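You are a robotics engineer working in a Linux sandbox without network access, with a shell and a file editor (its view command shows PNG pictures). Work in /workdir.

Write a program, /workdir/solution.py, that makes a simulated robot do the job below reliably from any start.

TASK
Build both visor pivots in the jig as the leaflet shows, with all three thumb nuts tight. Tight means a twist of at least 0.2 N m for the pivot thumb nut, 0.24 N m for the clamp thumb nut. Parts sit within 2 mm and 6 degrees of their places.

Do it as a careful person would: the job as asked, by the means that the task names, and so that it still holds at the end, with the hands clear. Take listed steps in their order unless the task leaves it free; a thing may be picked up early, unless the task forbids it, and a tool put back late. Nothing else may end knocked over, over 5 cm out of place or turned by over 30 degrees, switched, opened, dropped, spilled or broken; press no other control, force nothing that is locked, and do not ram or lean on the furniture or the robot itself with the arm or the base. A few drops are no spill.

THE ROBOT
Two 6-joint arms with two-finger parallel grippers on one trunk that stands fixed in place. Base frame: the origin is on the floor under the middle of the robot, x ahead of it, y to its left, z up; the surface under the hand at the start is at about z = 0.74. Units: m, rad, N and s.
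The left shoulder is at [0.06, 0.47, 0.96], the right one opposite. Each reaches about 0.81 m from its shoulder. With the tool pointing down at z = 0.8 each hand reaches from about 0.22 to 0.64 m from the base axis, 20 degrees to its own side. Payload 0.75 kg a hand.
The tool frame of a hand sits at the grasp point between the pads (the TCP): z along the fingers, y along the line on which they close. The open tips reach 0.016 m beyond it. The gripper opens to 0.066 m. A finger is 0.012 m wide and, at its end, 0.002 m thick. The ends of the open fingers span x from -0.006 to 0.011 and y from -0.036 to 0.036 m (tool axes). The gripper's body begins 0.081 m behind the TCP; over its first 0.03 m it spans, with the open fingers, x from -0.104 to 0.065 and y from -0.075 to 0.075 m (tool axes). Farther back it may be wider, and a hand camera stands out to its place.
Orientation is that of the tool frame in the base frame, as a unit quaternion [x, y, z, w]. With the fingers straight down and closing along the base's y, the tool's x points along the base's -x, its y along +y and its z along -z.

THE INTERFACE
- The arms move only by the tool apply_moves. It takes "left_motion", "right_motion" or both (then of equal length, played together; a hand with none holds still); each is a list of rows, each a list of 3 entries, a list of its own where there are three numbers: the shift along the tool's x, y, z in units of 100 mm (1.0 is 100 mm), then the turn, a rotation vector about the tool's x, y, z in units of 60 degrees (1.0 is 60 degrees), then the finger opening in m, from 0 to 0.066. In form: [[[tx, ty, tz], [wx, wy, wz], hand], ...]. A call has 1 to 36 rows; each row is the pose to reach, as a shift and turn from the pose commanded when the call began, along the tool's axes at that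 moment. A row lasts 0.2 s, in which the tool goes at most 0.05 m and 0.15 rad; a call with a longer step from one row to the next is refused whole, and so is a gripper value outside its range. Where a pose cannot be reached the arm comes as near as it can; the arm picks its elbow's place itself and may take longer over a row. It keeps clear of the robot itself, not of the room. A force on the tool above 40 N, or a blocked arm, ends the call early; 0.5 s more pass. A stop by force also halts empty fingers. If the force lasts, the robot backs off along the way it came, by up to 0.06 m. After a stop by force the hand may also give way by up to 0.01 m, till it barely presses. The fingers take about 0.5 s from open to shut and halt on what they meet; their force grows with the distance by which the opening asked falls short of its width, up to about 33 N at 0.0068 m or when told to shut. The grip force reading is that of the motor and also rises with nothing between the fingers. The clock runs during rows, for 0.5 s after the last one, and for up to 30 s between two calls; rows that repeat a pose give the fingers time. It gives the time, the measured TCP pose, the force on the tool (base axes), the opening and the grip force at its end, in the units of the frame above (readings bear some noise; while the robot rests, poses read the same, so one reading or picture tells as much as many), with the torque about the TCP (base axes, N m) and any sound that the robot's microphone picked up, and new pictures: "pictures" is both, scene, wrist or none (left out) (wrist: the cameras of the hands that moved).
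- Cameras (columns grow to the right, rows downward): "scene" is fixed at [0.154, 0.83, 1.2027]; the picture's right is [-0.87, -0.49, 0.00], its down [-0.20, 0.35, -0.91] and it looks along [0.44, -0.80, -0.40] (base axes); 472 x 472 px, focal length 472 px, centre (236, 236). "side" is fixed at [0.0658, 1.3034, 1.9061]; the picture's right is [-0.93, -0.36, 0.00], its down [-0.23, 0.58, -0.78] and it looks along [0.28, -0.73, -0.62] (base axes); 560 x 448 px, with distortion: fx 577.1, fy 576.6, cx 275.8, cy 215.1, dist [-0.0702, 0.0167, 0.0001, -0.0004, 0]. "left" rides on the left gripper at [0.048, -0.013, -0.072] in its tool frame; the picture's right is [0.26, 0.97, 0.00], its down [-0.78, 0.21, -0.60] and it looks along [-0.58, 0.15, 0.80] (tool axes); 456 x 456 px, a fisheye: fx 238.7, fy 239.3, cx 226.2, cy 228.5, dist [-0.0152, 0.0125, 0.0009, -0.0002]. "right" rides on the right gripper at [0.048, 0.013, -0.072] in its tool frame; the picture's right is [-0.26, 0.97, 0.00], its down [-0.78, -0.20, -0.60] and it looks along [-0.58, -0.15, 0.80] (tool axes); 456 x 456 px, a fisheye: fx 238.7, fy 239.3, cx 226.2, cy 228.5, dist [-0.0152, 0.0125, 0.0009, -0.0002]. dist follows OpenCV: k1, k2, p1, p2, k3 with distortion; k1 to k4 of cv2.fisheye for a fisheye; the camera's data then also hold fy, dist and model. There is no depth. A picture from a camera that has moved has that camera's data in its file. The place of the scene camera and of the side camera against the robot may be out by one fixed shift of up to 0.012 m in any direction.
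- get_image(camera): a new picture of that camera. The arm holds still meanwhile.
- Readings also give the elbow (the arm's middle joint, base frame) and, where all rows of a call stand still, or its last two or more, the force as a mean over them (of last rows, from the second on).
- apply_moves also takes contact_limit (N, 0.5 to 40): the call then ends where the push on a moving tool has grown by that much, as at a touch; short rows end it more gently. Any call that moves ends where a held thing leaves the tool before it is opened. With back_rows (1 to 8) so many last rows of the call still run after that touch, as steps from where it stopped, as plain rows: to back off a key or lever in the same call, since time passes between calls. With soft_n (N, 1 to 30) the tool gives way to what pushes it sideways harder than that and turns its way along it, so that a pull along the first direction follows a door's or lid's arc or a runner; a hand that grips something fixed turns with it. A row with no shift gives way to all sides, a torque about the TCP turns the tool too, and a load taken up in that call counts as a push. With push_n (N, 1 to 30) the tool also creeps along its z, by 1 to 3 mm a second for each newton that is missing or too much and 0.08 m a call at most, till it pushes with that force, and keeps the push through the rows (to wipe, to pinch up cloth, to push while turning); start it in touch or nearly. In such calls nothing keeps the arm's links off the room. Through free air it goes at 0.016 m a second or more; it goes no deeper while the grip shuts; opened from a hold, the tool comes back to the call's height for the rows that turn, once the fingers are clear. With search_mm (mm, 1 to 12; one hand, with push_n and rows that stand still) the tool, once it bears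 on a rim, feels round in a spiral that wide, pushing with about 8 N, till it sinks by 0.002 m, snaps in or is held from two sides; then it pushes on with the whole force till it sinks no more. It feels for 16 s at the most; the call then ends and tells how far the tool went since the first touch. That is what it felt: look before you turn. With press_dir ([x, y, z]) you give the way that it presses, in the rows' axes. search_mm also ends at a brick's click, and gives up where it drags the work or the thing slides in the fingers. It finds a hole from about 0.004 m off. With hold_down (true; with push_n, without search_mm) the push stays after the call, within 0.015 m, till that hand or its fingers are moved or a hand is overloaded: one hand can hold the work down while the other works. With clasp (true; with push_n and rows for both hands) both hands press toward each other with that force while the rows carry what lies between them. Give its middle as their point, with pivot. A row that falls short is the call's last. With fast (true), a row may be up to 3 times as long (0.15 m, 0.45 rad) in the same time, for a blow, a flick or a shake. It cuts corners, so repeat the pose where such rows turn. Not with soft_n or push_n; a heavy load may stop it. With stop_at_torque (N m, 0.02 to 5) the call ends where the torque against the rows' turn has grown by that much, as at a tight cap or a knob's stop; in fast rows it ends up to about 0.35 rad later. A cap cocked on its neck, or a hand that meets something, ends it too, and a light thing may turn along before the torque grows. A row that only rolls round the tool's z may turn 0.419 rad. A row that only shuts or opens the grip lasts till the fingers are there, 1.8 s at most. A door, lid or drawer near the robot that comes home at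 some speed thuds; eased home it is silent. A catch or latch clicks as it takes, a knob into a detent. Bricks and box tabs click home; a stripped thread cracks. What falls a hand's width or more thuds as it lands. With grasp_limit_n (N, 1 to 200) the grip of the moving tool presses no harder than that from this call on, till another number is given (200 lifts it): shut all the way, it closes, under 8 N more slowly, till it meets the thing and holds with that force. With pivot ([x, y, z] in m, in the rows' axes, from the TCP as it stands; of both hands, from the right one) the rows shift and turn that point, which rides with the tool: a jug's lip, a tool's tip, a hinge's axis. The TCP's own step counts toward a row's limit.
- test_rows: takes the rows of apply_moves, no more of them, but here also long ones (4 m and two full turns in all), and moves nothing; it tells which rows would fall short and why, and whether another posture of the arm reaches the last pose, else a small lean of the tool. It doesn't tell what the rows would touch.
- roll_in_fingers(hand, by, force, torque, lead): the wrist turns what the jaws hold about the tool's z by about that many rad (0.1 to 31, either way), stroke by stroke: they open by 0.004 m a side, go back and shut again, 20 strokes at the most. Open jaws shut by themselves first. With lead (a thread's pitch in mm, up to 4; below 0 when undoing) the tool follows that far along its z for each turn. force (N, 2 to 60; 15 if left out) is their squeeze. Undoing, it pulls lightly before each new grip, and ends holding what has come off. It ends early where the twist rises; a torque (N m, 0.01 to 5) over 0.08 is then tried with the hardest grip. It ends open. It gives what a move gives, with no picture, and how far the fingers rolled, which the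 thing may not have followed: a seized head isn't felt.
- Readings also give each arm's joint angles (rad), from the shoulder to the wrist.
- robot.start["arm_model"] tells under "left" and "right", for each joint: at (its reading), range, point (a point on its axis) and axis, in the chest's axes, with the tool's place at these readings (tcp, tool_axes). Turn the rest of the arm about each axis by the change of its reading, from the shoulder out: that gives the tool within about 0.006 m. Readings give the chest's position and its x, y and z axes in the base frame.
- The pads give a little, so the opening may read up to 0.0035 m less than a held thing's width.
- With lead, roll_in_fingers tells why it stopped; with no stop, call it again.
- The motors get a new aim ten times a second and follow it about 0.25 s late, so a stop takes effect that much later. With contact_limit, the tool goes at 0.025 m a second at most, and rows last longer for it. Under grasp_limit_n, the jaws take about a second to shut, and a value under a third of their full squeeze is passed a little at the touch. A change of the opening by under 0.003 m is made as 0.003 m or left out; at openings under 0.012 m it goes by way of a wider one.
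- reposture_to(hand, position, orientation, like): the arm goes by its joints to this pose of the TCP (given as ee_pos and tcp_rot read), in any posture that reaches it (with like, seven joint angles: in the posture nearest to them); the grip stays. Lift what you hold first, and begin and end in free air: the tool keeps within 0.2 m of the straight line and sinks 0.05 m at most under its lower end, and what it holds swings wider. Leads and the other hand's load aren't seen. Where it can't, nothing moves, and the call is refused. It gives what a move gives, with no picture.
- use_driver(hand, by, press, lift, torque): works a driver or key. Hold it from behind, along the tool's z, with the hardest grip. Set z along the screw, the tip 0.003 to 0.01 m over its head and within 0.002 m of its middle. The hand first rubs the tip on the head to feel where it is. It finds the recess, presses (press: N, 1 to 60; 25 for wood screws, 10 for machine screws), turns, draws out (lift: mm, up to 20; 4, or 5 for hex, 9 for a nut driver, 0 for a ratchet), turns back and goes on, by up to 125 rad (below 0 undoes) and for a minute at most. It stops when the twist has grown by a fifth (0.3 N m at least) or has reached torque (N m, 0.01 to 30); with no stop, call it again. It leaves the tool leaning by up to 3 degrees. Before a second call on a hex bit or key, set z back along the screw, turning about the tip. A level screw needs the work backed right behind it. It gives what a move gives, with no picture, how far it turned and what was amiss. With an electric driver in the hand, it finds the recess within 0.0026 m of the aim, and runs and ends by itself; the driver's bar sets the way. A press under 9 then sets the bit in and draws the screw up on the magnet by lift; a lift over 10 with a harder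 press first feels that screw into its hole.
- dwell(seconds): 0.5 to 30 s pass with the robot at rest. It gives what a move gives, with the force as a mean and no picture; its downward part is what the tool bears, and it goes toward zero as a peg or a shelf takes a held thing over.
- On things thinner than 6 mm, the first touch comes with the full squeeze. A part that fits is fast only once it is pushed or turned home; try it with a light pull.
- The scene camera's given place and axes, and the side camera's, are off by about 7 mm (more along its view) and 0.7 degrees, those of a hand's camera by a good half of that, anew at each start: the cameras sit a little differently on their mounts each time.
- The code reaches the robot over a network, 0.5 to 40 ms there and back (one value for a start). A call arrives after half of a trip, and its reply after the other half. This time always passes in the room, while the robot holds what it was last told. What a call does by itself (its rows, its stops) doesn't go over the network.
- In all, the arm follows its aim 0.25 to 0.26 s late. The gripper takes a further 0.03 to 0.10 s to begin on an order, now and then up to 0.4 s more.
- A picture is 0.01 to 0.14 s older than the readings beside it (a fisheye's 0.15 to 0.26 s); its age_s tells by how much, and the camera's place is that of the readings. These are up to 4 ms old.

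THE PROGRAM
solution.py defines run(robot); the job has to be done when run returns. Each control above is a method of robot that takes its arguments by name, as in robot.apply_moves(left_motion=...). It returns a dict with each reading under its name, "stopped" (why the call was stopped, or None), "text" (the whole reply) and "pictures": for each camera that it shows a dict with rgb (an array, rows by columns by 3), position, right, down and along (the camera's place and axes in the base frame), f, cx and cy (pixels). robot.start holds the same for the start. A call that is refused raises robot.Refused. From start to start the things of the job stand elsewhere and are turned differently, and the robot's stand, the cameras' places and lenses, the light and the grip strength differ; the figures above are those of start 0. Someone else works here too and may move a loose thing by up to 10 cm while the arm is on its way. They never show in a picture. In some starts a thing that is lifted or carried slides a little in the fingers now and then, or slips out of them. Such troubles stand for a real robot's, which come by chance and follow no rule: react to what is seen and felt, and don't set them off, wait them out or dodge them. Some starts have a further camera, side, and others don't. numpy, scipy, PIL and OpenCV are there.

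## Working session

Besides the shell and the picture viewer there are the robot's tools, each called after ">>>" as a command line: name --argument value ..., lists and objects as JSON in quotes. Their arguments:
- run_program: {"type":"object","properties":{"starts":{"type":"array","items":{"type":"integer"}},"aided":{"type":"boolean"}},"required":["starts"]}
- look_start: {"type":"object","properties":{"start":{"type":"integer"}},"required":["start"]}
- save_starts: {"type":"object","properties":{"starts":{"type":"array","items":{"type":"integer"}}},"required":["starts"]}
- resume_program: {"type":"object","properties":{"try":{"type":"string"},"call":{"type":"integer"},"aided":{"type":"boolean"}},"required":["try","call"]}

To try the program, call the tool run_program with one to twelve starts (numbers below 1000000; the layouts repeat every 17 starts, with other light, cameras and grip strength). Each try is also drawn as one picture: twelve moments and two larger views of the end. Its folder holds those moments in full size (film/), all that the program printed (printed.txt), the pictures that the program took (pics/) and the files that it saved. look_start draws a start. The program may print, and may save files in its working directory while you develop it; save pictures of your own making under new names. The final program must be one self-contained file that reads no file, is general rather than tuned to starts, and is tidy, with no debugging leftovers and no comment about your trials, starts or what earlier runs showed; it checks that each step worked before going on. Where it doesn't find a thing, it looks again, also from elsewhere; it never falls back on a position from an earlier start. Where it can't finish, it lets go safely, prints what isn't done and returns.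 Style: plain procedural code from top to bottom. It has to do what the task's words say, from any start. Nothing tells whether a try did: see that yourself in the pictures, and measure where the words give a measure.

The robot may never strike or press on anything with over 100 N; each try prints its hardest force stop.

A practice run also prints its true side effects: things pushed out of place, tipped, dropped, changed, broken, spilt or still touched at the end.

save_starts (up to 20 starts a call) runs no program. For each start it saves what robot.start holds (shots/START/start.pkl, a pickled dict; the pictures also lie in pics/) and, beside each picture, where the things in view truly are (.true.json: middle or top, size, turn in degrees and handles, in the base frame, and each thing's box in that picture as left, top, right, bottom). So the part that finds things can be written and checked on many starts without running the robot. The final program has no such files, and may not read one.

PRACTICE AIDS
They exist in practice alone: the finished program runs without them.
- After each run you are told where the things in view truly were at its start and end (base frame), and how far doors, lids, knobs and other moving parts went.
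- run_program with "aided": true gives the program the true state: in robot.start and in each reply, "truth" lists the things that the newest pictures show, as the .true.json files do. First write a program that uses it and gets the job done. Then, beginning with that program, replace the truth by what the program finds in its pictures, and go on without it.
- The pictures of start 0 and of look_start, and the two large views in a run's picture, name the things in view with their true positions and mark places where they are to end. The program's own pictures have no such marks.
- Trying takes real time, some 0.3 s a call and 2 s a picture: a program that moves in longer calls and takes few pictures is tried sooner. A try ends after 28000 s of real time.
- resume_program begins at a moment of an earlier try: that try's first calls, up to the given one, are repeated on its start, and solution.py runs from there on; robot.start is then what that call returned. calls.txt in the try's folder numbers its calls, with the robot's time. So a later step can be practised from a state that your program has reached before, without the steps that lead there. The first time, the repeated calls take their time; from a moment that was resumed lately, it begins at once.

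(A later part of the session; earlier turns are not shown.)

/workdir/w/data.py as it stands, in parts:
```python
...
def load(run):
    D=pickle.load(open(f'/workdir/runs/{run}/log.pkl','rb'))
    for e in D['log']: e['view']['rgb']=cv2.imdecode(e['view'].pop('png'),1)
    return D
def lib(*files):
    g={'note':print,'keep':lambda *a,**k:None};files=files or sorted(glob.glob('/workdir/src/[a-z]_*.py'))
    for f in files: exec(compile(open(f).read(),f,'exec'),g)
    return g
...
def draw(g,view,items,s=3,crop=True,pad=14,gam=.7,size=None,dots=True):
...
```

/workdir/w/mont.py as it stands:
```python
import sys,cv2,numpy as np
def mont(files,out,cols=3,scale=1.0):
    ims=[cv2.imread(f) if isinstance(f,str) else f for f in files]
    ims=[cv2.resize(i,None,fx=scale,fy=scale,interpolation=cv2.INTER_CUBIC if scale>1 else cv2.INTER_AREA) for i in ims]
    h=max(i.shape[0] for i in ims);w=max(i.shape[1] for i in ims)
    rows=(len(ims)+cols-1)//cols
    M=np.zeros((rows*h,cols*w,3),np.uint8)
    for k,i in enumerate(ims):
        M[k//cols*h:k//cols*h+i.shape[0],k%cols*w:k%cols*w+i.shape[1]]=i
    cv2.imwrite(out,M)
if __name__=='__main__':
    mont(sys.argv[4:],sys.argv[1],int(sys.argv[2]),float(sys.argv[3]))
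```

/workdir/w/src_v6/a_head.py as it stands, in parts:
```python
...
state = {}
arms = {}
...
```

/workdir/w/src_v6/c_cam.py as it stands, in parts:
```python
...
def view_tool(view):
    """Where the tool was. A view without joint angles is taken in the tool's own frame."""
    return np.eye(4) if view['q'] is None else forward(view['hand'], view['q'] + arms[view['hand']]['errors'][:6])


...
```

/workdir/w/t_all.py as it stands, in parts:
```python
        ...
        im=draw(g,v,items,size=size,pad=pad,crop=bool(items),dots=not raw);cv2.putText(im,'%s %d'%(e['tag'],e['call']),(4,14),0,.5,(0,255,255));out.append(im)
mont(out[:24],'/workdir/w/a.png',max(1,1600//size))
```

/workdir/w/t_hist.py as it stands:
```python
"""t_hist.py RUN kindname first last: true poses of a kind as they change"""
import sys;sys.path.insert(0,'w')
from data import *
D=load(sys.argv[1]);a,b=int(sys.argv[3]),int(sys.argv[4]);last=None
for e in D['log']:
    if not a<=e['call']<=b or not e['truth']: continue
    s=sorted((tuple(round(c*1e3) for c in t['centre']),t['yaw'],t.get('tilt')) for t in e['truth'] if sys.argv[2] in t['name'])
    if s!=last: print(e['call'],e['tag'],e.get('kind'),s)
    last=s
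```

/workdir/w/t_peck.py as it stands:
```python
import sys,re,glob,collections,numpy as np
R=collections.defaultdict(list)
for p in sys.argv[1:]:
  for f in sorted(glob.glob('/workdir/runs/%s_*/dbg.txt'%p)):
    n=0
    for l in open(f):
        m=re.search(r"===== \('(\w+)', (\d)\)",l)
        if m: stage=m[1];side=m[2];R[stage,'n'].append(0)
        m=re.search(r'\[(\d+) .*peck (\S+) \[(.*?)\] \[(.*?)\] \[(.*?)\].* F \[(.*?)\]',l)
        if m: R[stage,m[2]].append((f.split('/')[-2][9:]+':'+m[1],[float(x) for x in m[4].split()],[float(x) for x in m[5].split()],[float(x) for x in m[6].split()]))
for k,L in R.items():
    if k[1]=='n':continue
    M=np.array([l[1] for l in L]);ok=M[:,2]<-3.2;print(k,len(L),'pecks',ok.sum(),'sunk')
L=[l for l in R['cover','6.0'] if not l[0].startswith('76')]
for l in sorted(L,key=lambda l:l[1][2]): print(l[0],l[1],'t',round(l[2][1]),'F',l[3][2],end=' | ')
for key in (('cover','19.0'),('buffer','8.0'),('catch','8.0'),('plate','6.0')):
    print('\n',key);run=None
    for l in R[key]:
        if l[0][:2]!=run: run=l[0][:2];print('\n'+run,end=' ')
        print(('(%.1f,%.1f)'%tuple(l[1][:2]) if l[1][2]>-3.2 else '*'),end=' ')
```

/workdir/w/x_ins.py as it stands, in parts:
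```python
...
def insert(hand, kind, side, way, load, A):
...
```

```bash
cd /workdir; export OMP_NUM_THREADS=1 OPENBLAS_NUM_THREADS=1; python w/dbg.py 031_start90 1170 1198 'full' | cut -c1-170; cat > w/t_ov.py <<'E'
"""t_ov.py size RUN calls...: whole pictures with held part and work drawn"""
import sys,time;sys.path.insert(0,'w')
from data import *
g=lib();G=type('G',(),g);g['note']=lambda *a:None
size=int(sys.argv[1]);out=[]
for a in sys.argv[2:]:
    if '_' in a: D=load(a);G.arms.update(D['arms']);G.state.update(D['state']);continue
    raw=a.endswith('r');a=a.rstrip('r')
    for e in [e for e in D['log'] if str(e['call'])==a][:1]:
        v=e['view'];items=[]
        if 'held' in e: items.append((e['kind'],G.view_tool(v)@e['held']))
        if 'pose' in e: items.append((e['kind'],e['pose']))
        if 'jig' in e: items+=[(k,e['jig']@T) for k,T in e['built'][::-1]]+[('jig',e['jig'])]
        im=draw(g,v,items,size=size,crop=False,dots=not raw);cv2.putText(im,'%s %d'%(e['tag'],e['call']),(4,14),0,.5,(0,255,255));out.append(im)
mont(out[:24],'/workdir/w/a.png',max(1,1600//size))
E
python w/t_ov.py 780 031_start90 1198 1202 031_start67 821 830
```

```text
1173 in hand catch [0.1 0 0.1 1.2 -2.2 -2.5] 0.74 0.62 gap 11.2
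1173 work [1.5 -0.4 0.3 7.4 0.3 -1.7] 0.72 0.77
1173 hover [0.5 -1.7 17.9 14 -1.6 -1.9]
1174 poise [0.9 -0.1] 3.4 [0.4 5.7 -2.4 -0.1 5.6 0.8] Fz 3.3
1175 poise [-0.5 0.7] 3.1 [2.8 3.9 1.5 0.1 0.9 0.1] Fz 2.0
1176 poise [-0.7 -0.7] 3.0 [1.6 0.6 8.1 0 -3 1.5] Fz 1.1
1177 poise [-0.4 0.1] 2.7 [2.5 2.3 6 0.1 -2.3 -0.1] Fz 1.5
1178 sunk [0.2 -0.2 -1.5] Fz 2.9
1180 in hand catch [-0.1 0 0.1 -3.3 5.7 -0.1] 0.72 0.62 gap 11.2
1180 work [-0.4 -0.1 -0.1 2.7 3.6 0.4] 0.73 0.69
1180 p8.0 aim[0 0] miss[0.2 -0.5 -5.2] tilt[-2 7] Fz2.7
1181 home [-0.2 -0.5 0.1 -2 7.1 -0.7] F [-0.1 0.2 5.2]
1185 work [0.1 0 0.9 -3.7 -7.1 -1.5] 0.69 0.87
1185 placed catch [0.2 -0.1 0.1 -7.7 14.3 -1.8] 0.77
1185 TRUE catch 1 [0.9 0.3 0 0 0 -1] 0
1185 2179s ===== ('catch', 0)
1188 2188s examine catch [493.9 263.8 748 74.4 0] [746.3 0.8] True 0.81
1191 take left catch [-1 -0.5 0 -0.1 -0.1 6.1] 0.65
1192 arrive [1.3 -1.9 2.3] Fz 4.1
1193 again [-1 -0.6 0.3] Fz -3.6
1194 in hand catch [-0.6 -0.6 0.4 0.8 16 8.5] 0.64 0.7 gap 11.2
1198 in hand catch [0 0 0.2 -7 -6.3 1] 0.71 0.7 gap 11.2
1198 work [-6.4 0.5 -1.7 -1.6 3.9 19.4] 0.42 0.39
1198 hover [6.9 -3.2 19.4 -4.8 -8.7 -19.8]
```

View /workdir/w/a.png

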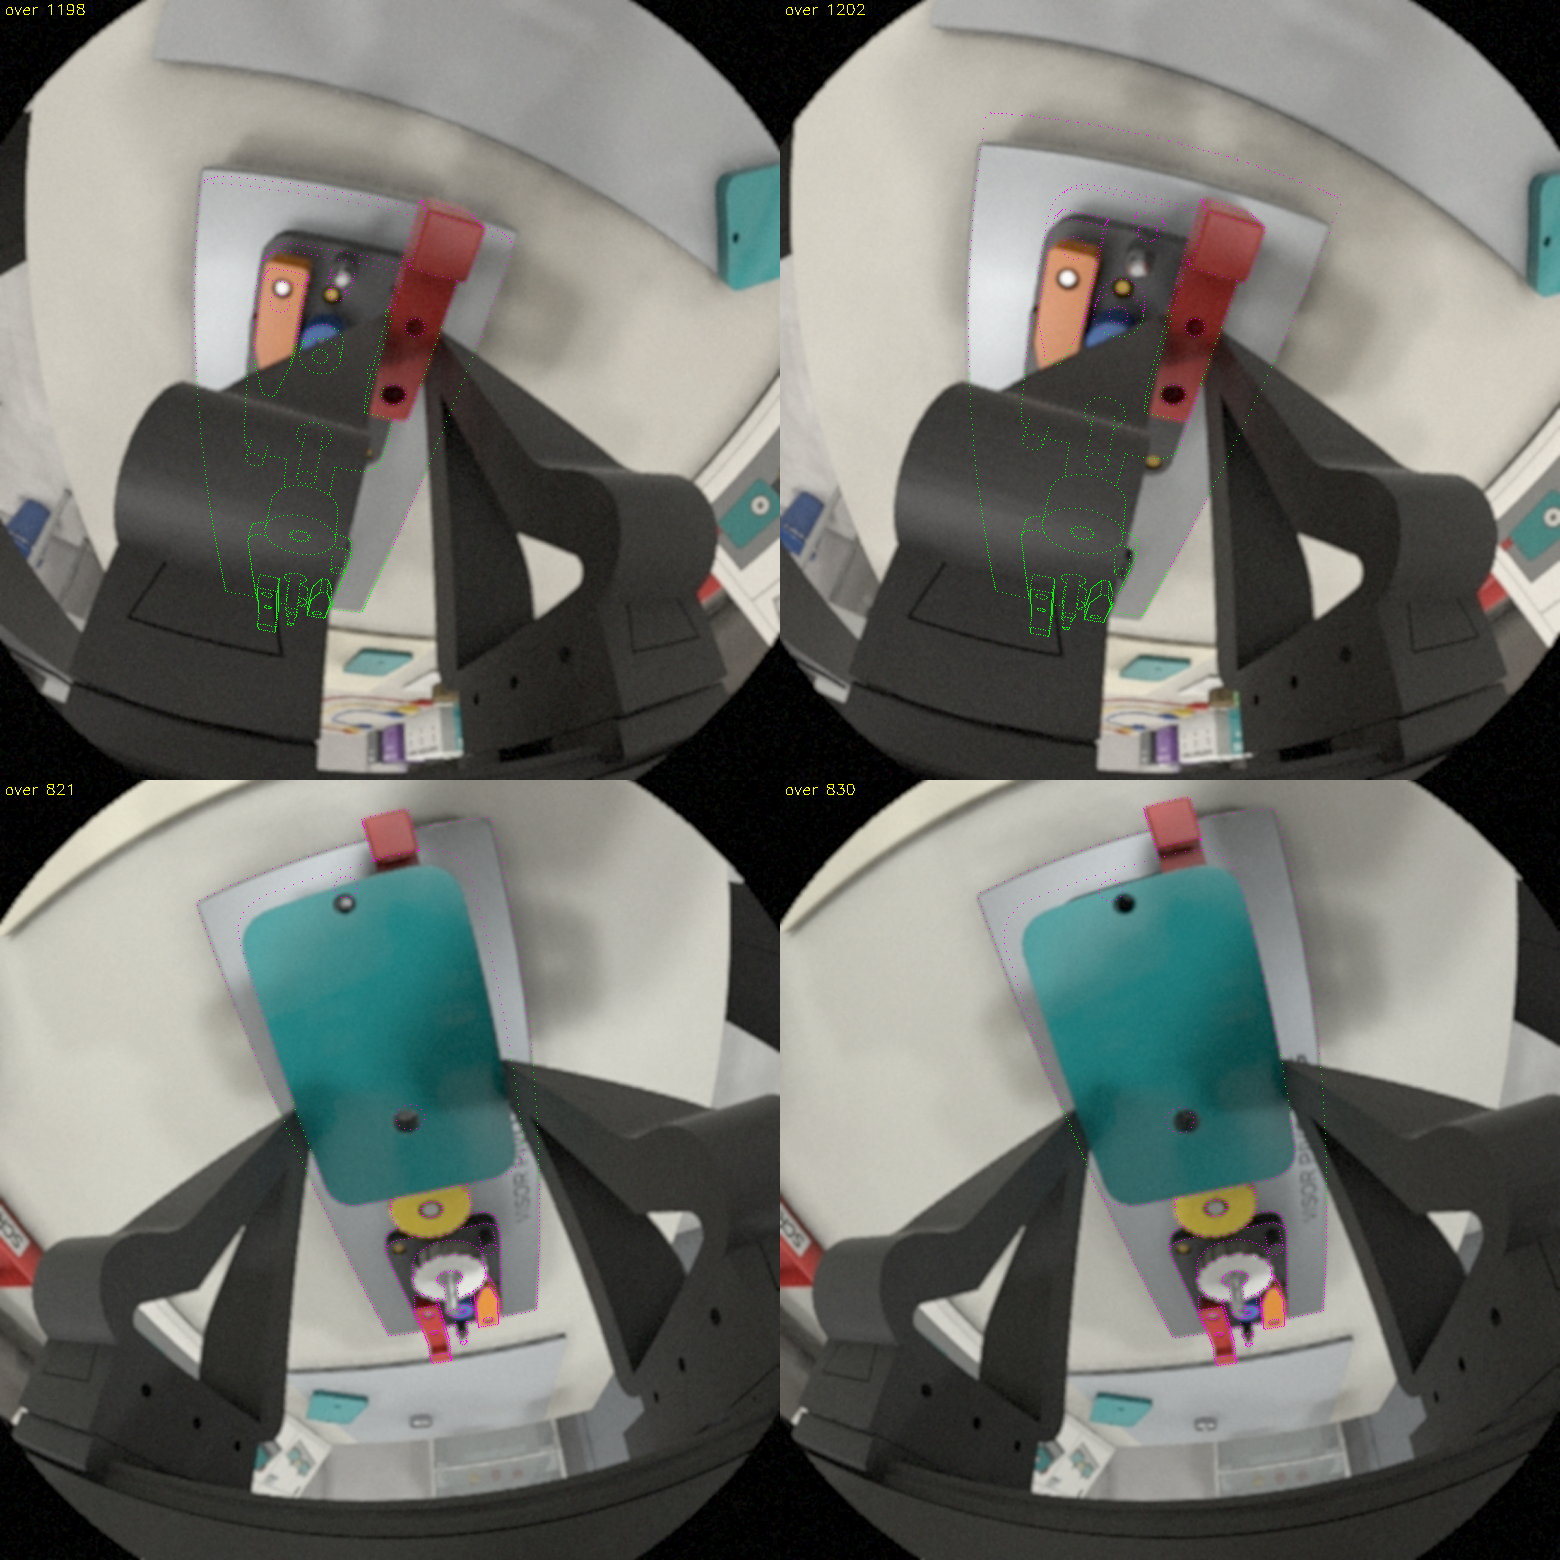

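```bash
cd /workdir; export OMP_NUM_THREADS=1 OPENBLAS_NUM_THREADS=1; python w/dbg.py 031_start71 1130 1204 'found|next|again|risen|arrive|sunk|poise' | cut -c1-170; python w/t_hist.py 031_start71 buffer 1128 1204 | cut -c1-150;  python w/dbg.py 031_start69 85 112 'found|next|risen|poise' | cut -c1-170; python w/dbg.py 031_start69 165 194 'found|next|risen|poise' | cut -c1-170
```

```text
1130 placed pawl [0.2 0 1.1 -3.8 2.9 6.6] 0.76 {w .75}
1130 TRUE pawl 1 [0.2 0.5 0 0 0 0.7] 0
1132 2108s examine buffer [460.9 457.9 748 0 0] [751.1 2] True 0.85
1135 take left buffer [0.2 0.5 0 0 0 0] 0.71
1142 hover [2.2 -0.8 15.6 6.9 -12.2 1572.1] {i[2.3 0.8 0.2 | -1 1 -0] .54} {i .73} {w[1.4 -0.5 2 | -1 0 1] .67}
1149 p8.0 aim[0 0] miss[0.7 -1.6 -2.9] tilt[-8 -10] Fz9.3 {i .67} {w .66}
1153 p8.0 aim[0 0] miss[0.7 -1 -2.8] tilt[-2 -7] Fz10.7 {i .71} {w .68}
1160 p8.0 aim[0 0.2] miss[0.8 -0.8 -2.8] tilt[3 -10] Fz7.7 {i .73} {w .69}
1165 p8.0 aim[0 0.2] miss[1.9 -0.6 -2.4] tilt[1 -15] Fz10.1 {i .73} {w .7}
1169 p8.0 aim[0 0.2] miss[-0.1 -0.5 -2.4] tilt[0 -5] Fz12.3 {i .77} {w .7}
1173 p8.0 aim[0 0.6] miss[0.2 0.1 -2.6] tilt[-2 -4] Fz8.4 {i .71} {w .71}
1178 p8.0 aim[0 1] miss[1.1 0 -2.7] tilt[-0 -4] Fz12.7 {i .7} {w .7}
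1182 p8.0 aim[-0.2 1] miss[1 0 -2.4] tilt[0 -12] Fz10.9 {i .66} {w .69}
1186 p8.0 aim[-0.2 1] miss[-0.6 0.1 -2.7] tilt[-2 -7] Fz11.7 {i .7} {w .68}
1191 p8.0 aim[0 1.2] miss[0.7 1.3 -3.2] tilt[11 -14] Fz6.1 {i .7} {w .65}
1195 p8.0 aim[-0.2 1] miss[-0.5 0.4 -2.9] tilt[-12 8] Fz12.2 {i .72} {w .66}
1199 p8.0 aim[-0.2 1.4] miss[0.4 0.5 -2.9] tilt[-0 -2] Fz9.2 {i .66} {w .67}
1204 p8.0 aim[-0.4 1.4] miss[0.6 0.7 -3.1] tilt[-8 4] Fz7.4 {i .68} {w .66}
1204 2235s MISHAP the buffer does not go onto its pin
1129 placed buffer [((463, 458, 752), 53.0, 0), ((489, 136, 772), 147.0, 0)]
1138 closed buffer [((463, 458, 754), 54.0, 3), ((489, 136, 772), 147.0, 0)]
1142 over buffer [((316, 149, 790), -40.0, 2), ((489, 136, 772), 147.0, 0)]
1149 over buffer [((317, 150, 779), -40.0, 1), ((489, 136, 772), 147.0, 0)]
1153 over buffer [((317, 149, 779), -40.0, 1), ((489, 135, 772), 147.0, 0)]
1160 over buffer [((317, 149, 780), -40.0, 2), ((489, 135, 772), 147.0, 0)]
1169 over buffer [((318, 148, 780), -40.0, 3), ((489, 135, 772), 147.0, 0)]
1173 over buffer [((318, 148, 780), -40.0, 3), ((489, 135, 772), 146.0, 0)]
1178 over buffer [((317, 148, 780), -40.0, 4), ((489, 135, 772), 146.0, 0)]
1186 over buffer [((318, 148, 780), -40.0, 5), ((490, 135, 772), 147.0, 0)]
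1191 over buffer [((318, 147, 779), -40.0, 5), ((490, 135, 772), 147.0, 0)]
1195 over buffer [((318, 148, 780), -40.0, 6), ((490, 135, 772), 146.0, 0)]
1199 over buffer [((317, 148, 780), -40.0, 6), ((490, 135, 772), 145.0, 0)]
87 sunk [-1.5 -0.5 0.9] Fz 9.1
88 p6.0 aim[0.2 0] miss[-1.4 -0.4 1.1] tilt[1 3] Fz8 {i .86} {w .86}
94 sunk [1.5 0.4 -3.2] Fz 3.1
96 p6.0 aim[0.4 0] miss[1.3 0.2 -5.3] tilt[-0 2] Fz3.9 {i .85} {w .87}
97 home [1.1 0.2 0.7 -0.1 1.1 -1.1] F [-7.9 11.3 6.6]
101 placed plate [0.1 0.1 0.2 3.6 -0.3 -0.4] 0.89 {w .8}
101 TRUE plate 0 [0.6 0.6 0 0 0 0] 0
101 250s ===== ('plate', 1)
104 258s examine plate [345.8 -379.4 748 42 0] [748.2 1.2] True 0.77
107 take right plate [-0.2 -0.8 0.1 -0.2 -1.1 -0] 0.74
108 arrive [0.5 -0.5 -0.8] Fz 2.8
111 > apply_moves ['stopped in row 10 (right hand): the held thing left the tool; the commanded pose is now the me {i[0.4 -0.3 1.4 | -3 -6 1] .79}
111 270s MISHAP the plate slipped out of the fingers
167 393s examine plate [376.7 -350.3 748 75.7 0] [748.6 3] True 0.53
170 take right plate [-0.1 -0.7 0 0 0 3.4] 0.37
172 408s examine plate [375.4 -349.6 752.9 76.6 8.5] [753.8 8.5] False 0.76
172 408s lay aside right plate grip [17.5 0 18.8 0 0] to [378 -337.2 767.8 75 0]
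175 take right plate [0.3 -0.8 0.1 -0.4 -0.7 -5] 0.62
176 arrive [0.5 0.3 1.4] Fz 3.4
177 again [0.1 -1.1 -0.1] Fz -5.3
185 436s examine plate [372.7 -354.6 752.4 75.9 7.3] [752.6 7.3] False 0.74 {i[0.5 -0.4 1.3 | -4 -26 6] .59}
185 436s lay aside right plate grip [17.5 0 18.8 0 0] to [378 -337.2 767.8 75 0]
188 take right plate [0.3 -1.8 0.2 0 -0.2 -9] 0.56
189 arrive [0.1 -0.7 1.4] Fz 3.3
190 again [0.7 -0.8 -0.1] Fz -5.8
193 > apply_moves ['stopped in row 7 (right hand): the held thing left the tool; the commanded pose is now the mea {i[-0.2 -0.3 1.7 | 10 -16 7] .78}
193 455s MISHAP the plate slipped out of the fingers
```

```bash
cd /workdir; cat > w/t_peck2.py <<'E'
exec(open('w/t_peck.py').read().split('for k,L in R.items()')[0])
for k,L in R.items():
    if k[1]=='n':continue
    by=collections.defaultdict(list)
    for l in L:
        if l[1][2]>-3.3 and l[3][2]>5.5: by[l[0].split(':')[0],int(l[0].split(':')[1])//80].append(l[1][2])
    F=np.array([l[3][2] for l in L if l[1][2]<=-3.3])
    print(k,sorted(round(float(np.median(v)),1) for v in by.values()),'\n     F sunk',np.percentile(F,[50,90,100]),'F not',np.percentile([l[3][2] for l in L if l[1][2]>-3.3] or [0],[0,10,50,90,100]))
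E
python w/t_peck2.py 028 031
```

```text
('plate', '6.0') [0.2, 0.6, 0.8, 0.9, 0.9, 0.9, 1.0, 1.0, 1.0, 1.1, 1.1, 1.1, 1.1, 1.1, 1.2, 1.3, 1.6, 1.8, 2.2, 2.3] 
     F sunk [3.25 5.43 8.2 ] F not [ 5.5   6.14  8.6  11.1  13.3 ]
('clamp', '15.5') [-2.7, -1.9, -1.2, -1.1, -0.6, 0.3] 
     F sunk [3.2  3.98 6.8 ] F not [ 4.5  5.   6.8  9.2 11.9]
('pawl', '8.0') [-2.2, -2.2, -2.2, -1.4, -0.6, -0.4, -0.4, -0.2, 1.0] 
     F sunk [2.9 4.  4.4] F not [ 4.6   5.11  9.05 10.8  11.4 ]
('buffer', '8.0') [-3.0, -2.8, -2.7, -2.7, -2.2, -2.2, -2.0, -1.8, -1.7, -1.4, -1.2, -1.0, -0.5, 0.1] 
     F sunk [3.1  4.28 7.1 ] F not [ 2.4   6.1   7.7  11.96 13.  ]
('catch', '8.0') [-1.5, -1.2, -0.7, -0.6, -0.6, -0.6, -0.4, -0.3, -0.1, 0.0, 0.4, 1.7] 
     F sunk [3.1  3.92 5.  ] F not [ 4.2   5.03  7.45 11.   13.8 ]
('wheel', '29.0') [] 
     F sunk [1.85 2.65 3.2 ] F not [0. 0. 0. 0. 0.]
('wheel', '9.5') [-2.6, -2.6, -1.8, -1.2, -1.2, -0.4, -0.4, 1.2, 1.7] 
     F sunk [2.95 3.6  4.6 ] F not [ 3.    4.76  6.8  11.   12.3 ]
('cover', '19.0') [-2.0, -0.1, 0.1, 0.1, 0.4, 0.5, 0.5, 0.6, 0.6, 0.6, 0.7, 0.7, 0.8, 0.9, 1.0, 1.0, 1.1, 1.2, 1.7, 1.9, 2.3, 4.4] 
     F sunk [2.1 3.4 4.1] F not [ 2.8   6.35  9.45 13.5  15.3 ]
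('cover', '6.0') [-3.0, -2.8, -2.4, -2.1, -1.7, -1.0, -0.8, -0.4, 0.8, 1.1, 1.8] 
     F sunk [3.   4.52 6.1 ] F not [1.7  3.84 5.8  7.88 9.1 ]
('nut', '11.0') [-2.9, -2.0, -1.9, -1.1, -1.0, -0.1, -0.1, 0.7] 
     F sunk [2.95 6.67 7.9 ] F not [4.9  5.17 6.4  9.14 9.7 ]
```

```bash
cd /workdir; export OMP_NUM_THREADS=1 OPENBLAS_NUM_THREADS=1; cat > w/t_first.py <<'E'
import sys,re,glob,collections,numpy as np
np.set_printoptions(suppress=True,precision=2,linewidth=200)
R=collections.defaultdict(list)
for p in sys.argv[1:]:
  for f in sorted(glob.glob('/workdir/runs/%s_*/dbg.txt'%p)):
    n=9
    for l in open(f):
        if re.search(r'\] take ',l): n=0;tot=np.zeros(6)
        m=re.search(r'in hand (\w+) \[(.*?)\] (\S+)',l)
        if m and n<4:
            v=np.array([float(x) for x in m[2].split()]);tot=tot+v;R[m[1],n].append(np.r_[tot[:3],float(m[3])]);n+=1
for k in sorted(R): a=np.array(R[k]);print(k,len(a),'median',np.median(a,0),'z 10/90',np.percentile(a[:,2],[10,90]),'score min',np.sort(a[:,3])[:4])
E
python w/t_first.py 028 031
```

```text
('buffer', 0) 59 median [0.3  0.1  0.1  0.68] z 10/90 [0.  0.1] score min [0.28 0.44 0.54 0.54]
('buffer', 1) 43 median [0.2  0.4  0.2  0.72] z 10/90 [0.02 0.4 ] score min [0.54 0.55 0.57 0.58]
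('buffer', 2) 43 median [0.2  0.3  0.3  0.68] z 10/90 [0.1  0.58] score min [0.55 0.56 0.57 0.58]
('buffer', 3) 15 median [0.8 0.4 0.5 0.7] z 10/90 [0.18 0.7 ] score min [0.62 0.64 0.64 0.65]
('catch', 0) 60 median [ 0.1  -0.1   0.1   0.71] z 10/90 [-0.01  0.5 ] score min [0.58 0.6  0.61 0.62]
('catch', 1) 41 median [-0.2  -0.1   0.4   0.73] z 10/90 [-0.1  1.2] score min [0.65 0.65 0.67 0.67]
('catch', 2) 41 median [-0.1  -0.2   0.5   0.71] z 10/90 [-0.3  1.9] score min [0.61 0.64 0.65 0.66]
('catch', 3) 18 median [ 0.   -0.35  0.4   0.72] z 10/90 [-0.2   1.69] score min [0.63 0.64 0.65 0.66]
('clamp', 0) 43 median [0.4  0.   0.1  0.61] z 10/90 [-0.08  0.28] score min [0.35 0.37 0.38 0.42]
('clamp', 1) 25 median [0.1  0.3  0.4  0.59] z 10/90 [-0.16  0.8 ] score min [0.49 0.49 0.5  0.5 ]
('clamp', 2) 25 median [0.1  0.4  0.6  0.61] z 10/90 [-0.22  1.36] score min [0.49 0.51 0.54 0.55]
('clamp', 3) 8 median [-0.4   0.5   1.3   0.61] z 10/90 [1.01 1.5 ] score min [0.53 0.53 0.57 0.6 ]
('cover', 0) 69 median [ 0.2  -0.1   0.9   0.78] z 10/90 [0.3 1.4] score min [0.43 0.51 0.52 0.52]
('cover', 1) 49 median [ 0.4  -0.1   1.2   0.85] z 10/90 [0.4 2.1] score min [0.43 0.59 0.77 0.78]
('cover', 2) 49 median [0.4  0.   1.3  0.86] z 10/90 [0.4 2.1] score min [0.51 0.66 0.75 0.79]
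('cover', 3) 49 median [ 0.4  -0.1   1.4   0.83] z 10/90 [0.4  2.22] score min [0.45 0.74 0.75 0.78]
('nut', 0) 48 median [0.4  0.4  0.1  0.53] z 10/90 [0.  0.2] score min [0.41 0.43 0.44 0.45]
('nut', 1) 35 median [0.3  0.3  0.4  0.59] z 10/90 [0.2  0.86] score min [0.45 0.48 0.5  0.51]
('nut', 2) 35 median [0.4  0.2  1.   0.66] z 10/90 [0.4  1.46] score min [0.49 0.5  0.5  0.5 ]
('nut', 3) 7 median [0.1  0.6  1.1  0.63] z 10/90 [0.6  1.46] score min [0.51 0.55 0.59 0.63]
('pawl', 0) 68 median [-0.1  -0.1   0.1   0.71] z 10/90 [0.  0.4] score min [0.25 0.57 0.6  0.6 ]
('pawl', 1) 46 median [-0.4   0.    0.4   0.73] z 10/90 [0.15 1.25] score min [0.52 0.54 0.59 0.63]
('pawl', 2) 46 median [-0.35  0.    0.6   0.73] z 10/90 [0.25 1.7 ] score min [0.63 0.63 0.64 0.66]
('pawl', 3) 16 median [-0.35  0.    0.9   0.72] z 10/90 [0.15 2.1 ] score min [0.64 0.65 0.65 0.68]
('plate', 0) 67 median [ 0.   -0.2   0.9   0.78] z 10/90 [0.3 1.6] score min [0.41 0.48 0.53 0.57]
('plate', 1) 48 median [ 0.   -0.2   0.95  0.8 ] z 10/90 [0.1  1.86] score min [0.55 0.6  0.71 0.74]
('plate', 2) 48 median [ 0.  -0.2  0.9  0.8] z 10/90 [0.1 2. ] score min [0.7  0.72 0.73 0.74]
('plate', 3) 20 median [ 0.   -0.25  0.7   0.81] z 10/90 [-0.16  1.52] score min [0.71 0.76 0.76 0.77]
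('wheel', 0) 54 median [0.2  0.2  0.1  0.52] z 10/90 [0.  0.2] score min [0.39 0.4  0.41 0.41]
('wheel', 1) 40 median [0.3  0.3  0.4  0.53] z 10/90 [0.   0.62] score min [0.41 0.46 0.46 0.46]
('wheel', 2) 40 median [0.2  0.25 0.5  0.55] z 10/90 [0.   1.02] score min [0.43 0.47 0.48 0.48]
('wheel', 3) 40 median [0.1  0.25 0.7  0.52] z 10/90 [0.1 1.2] score min [0.43 0.45 0.46 0.47]
```

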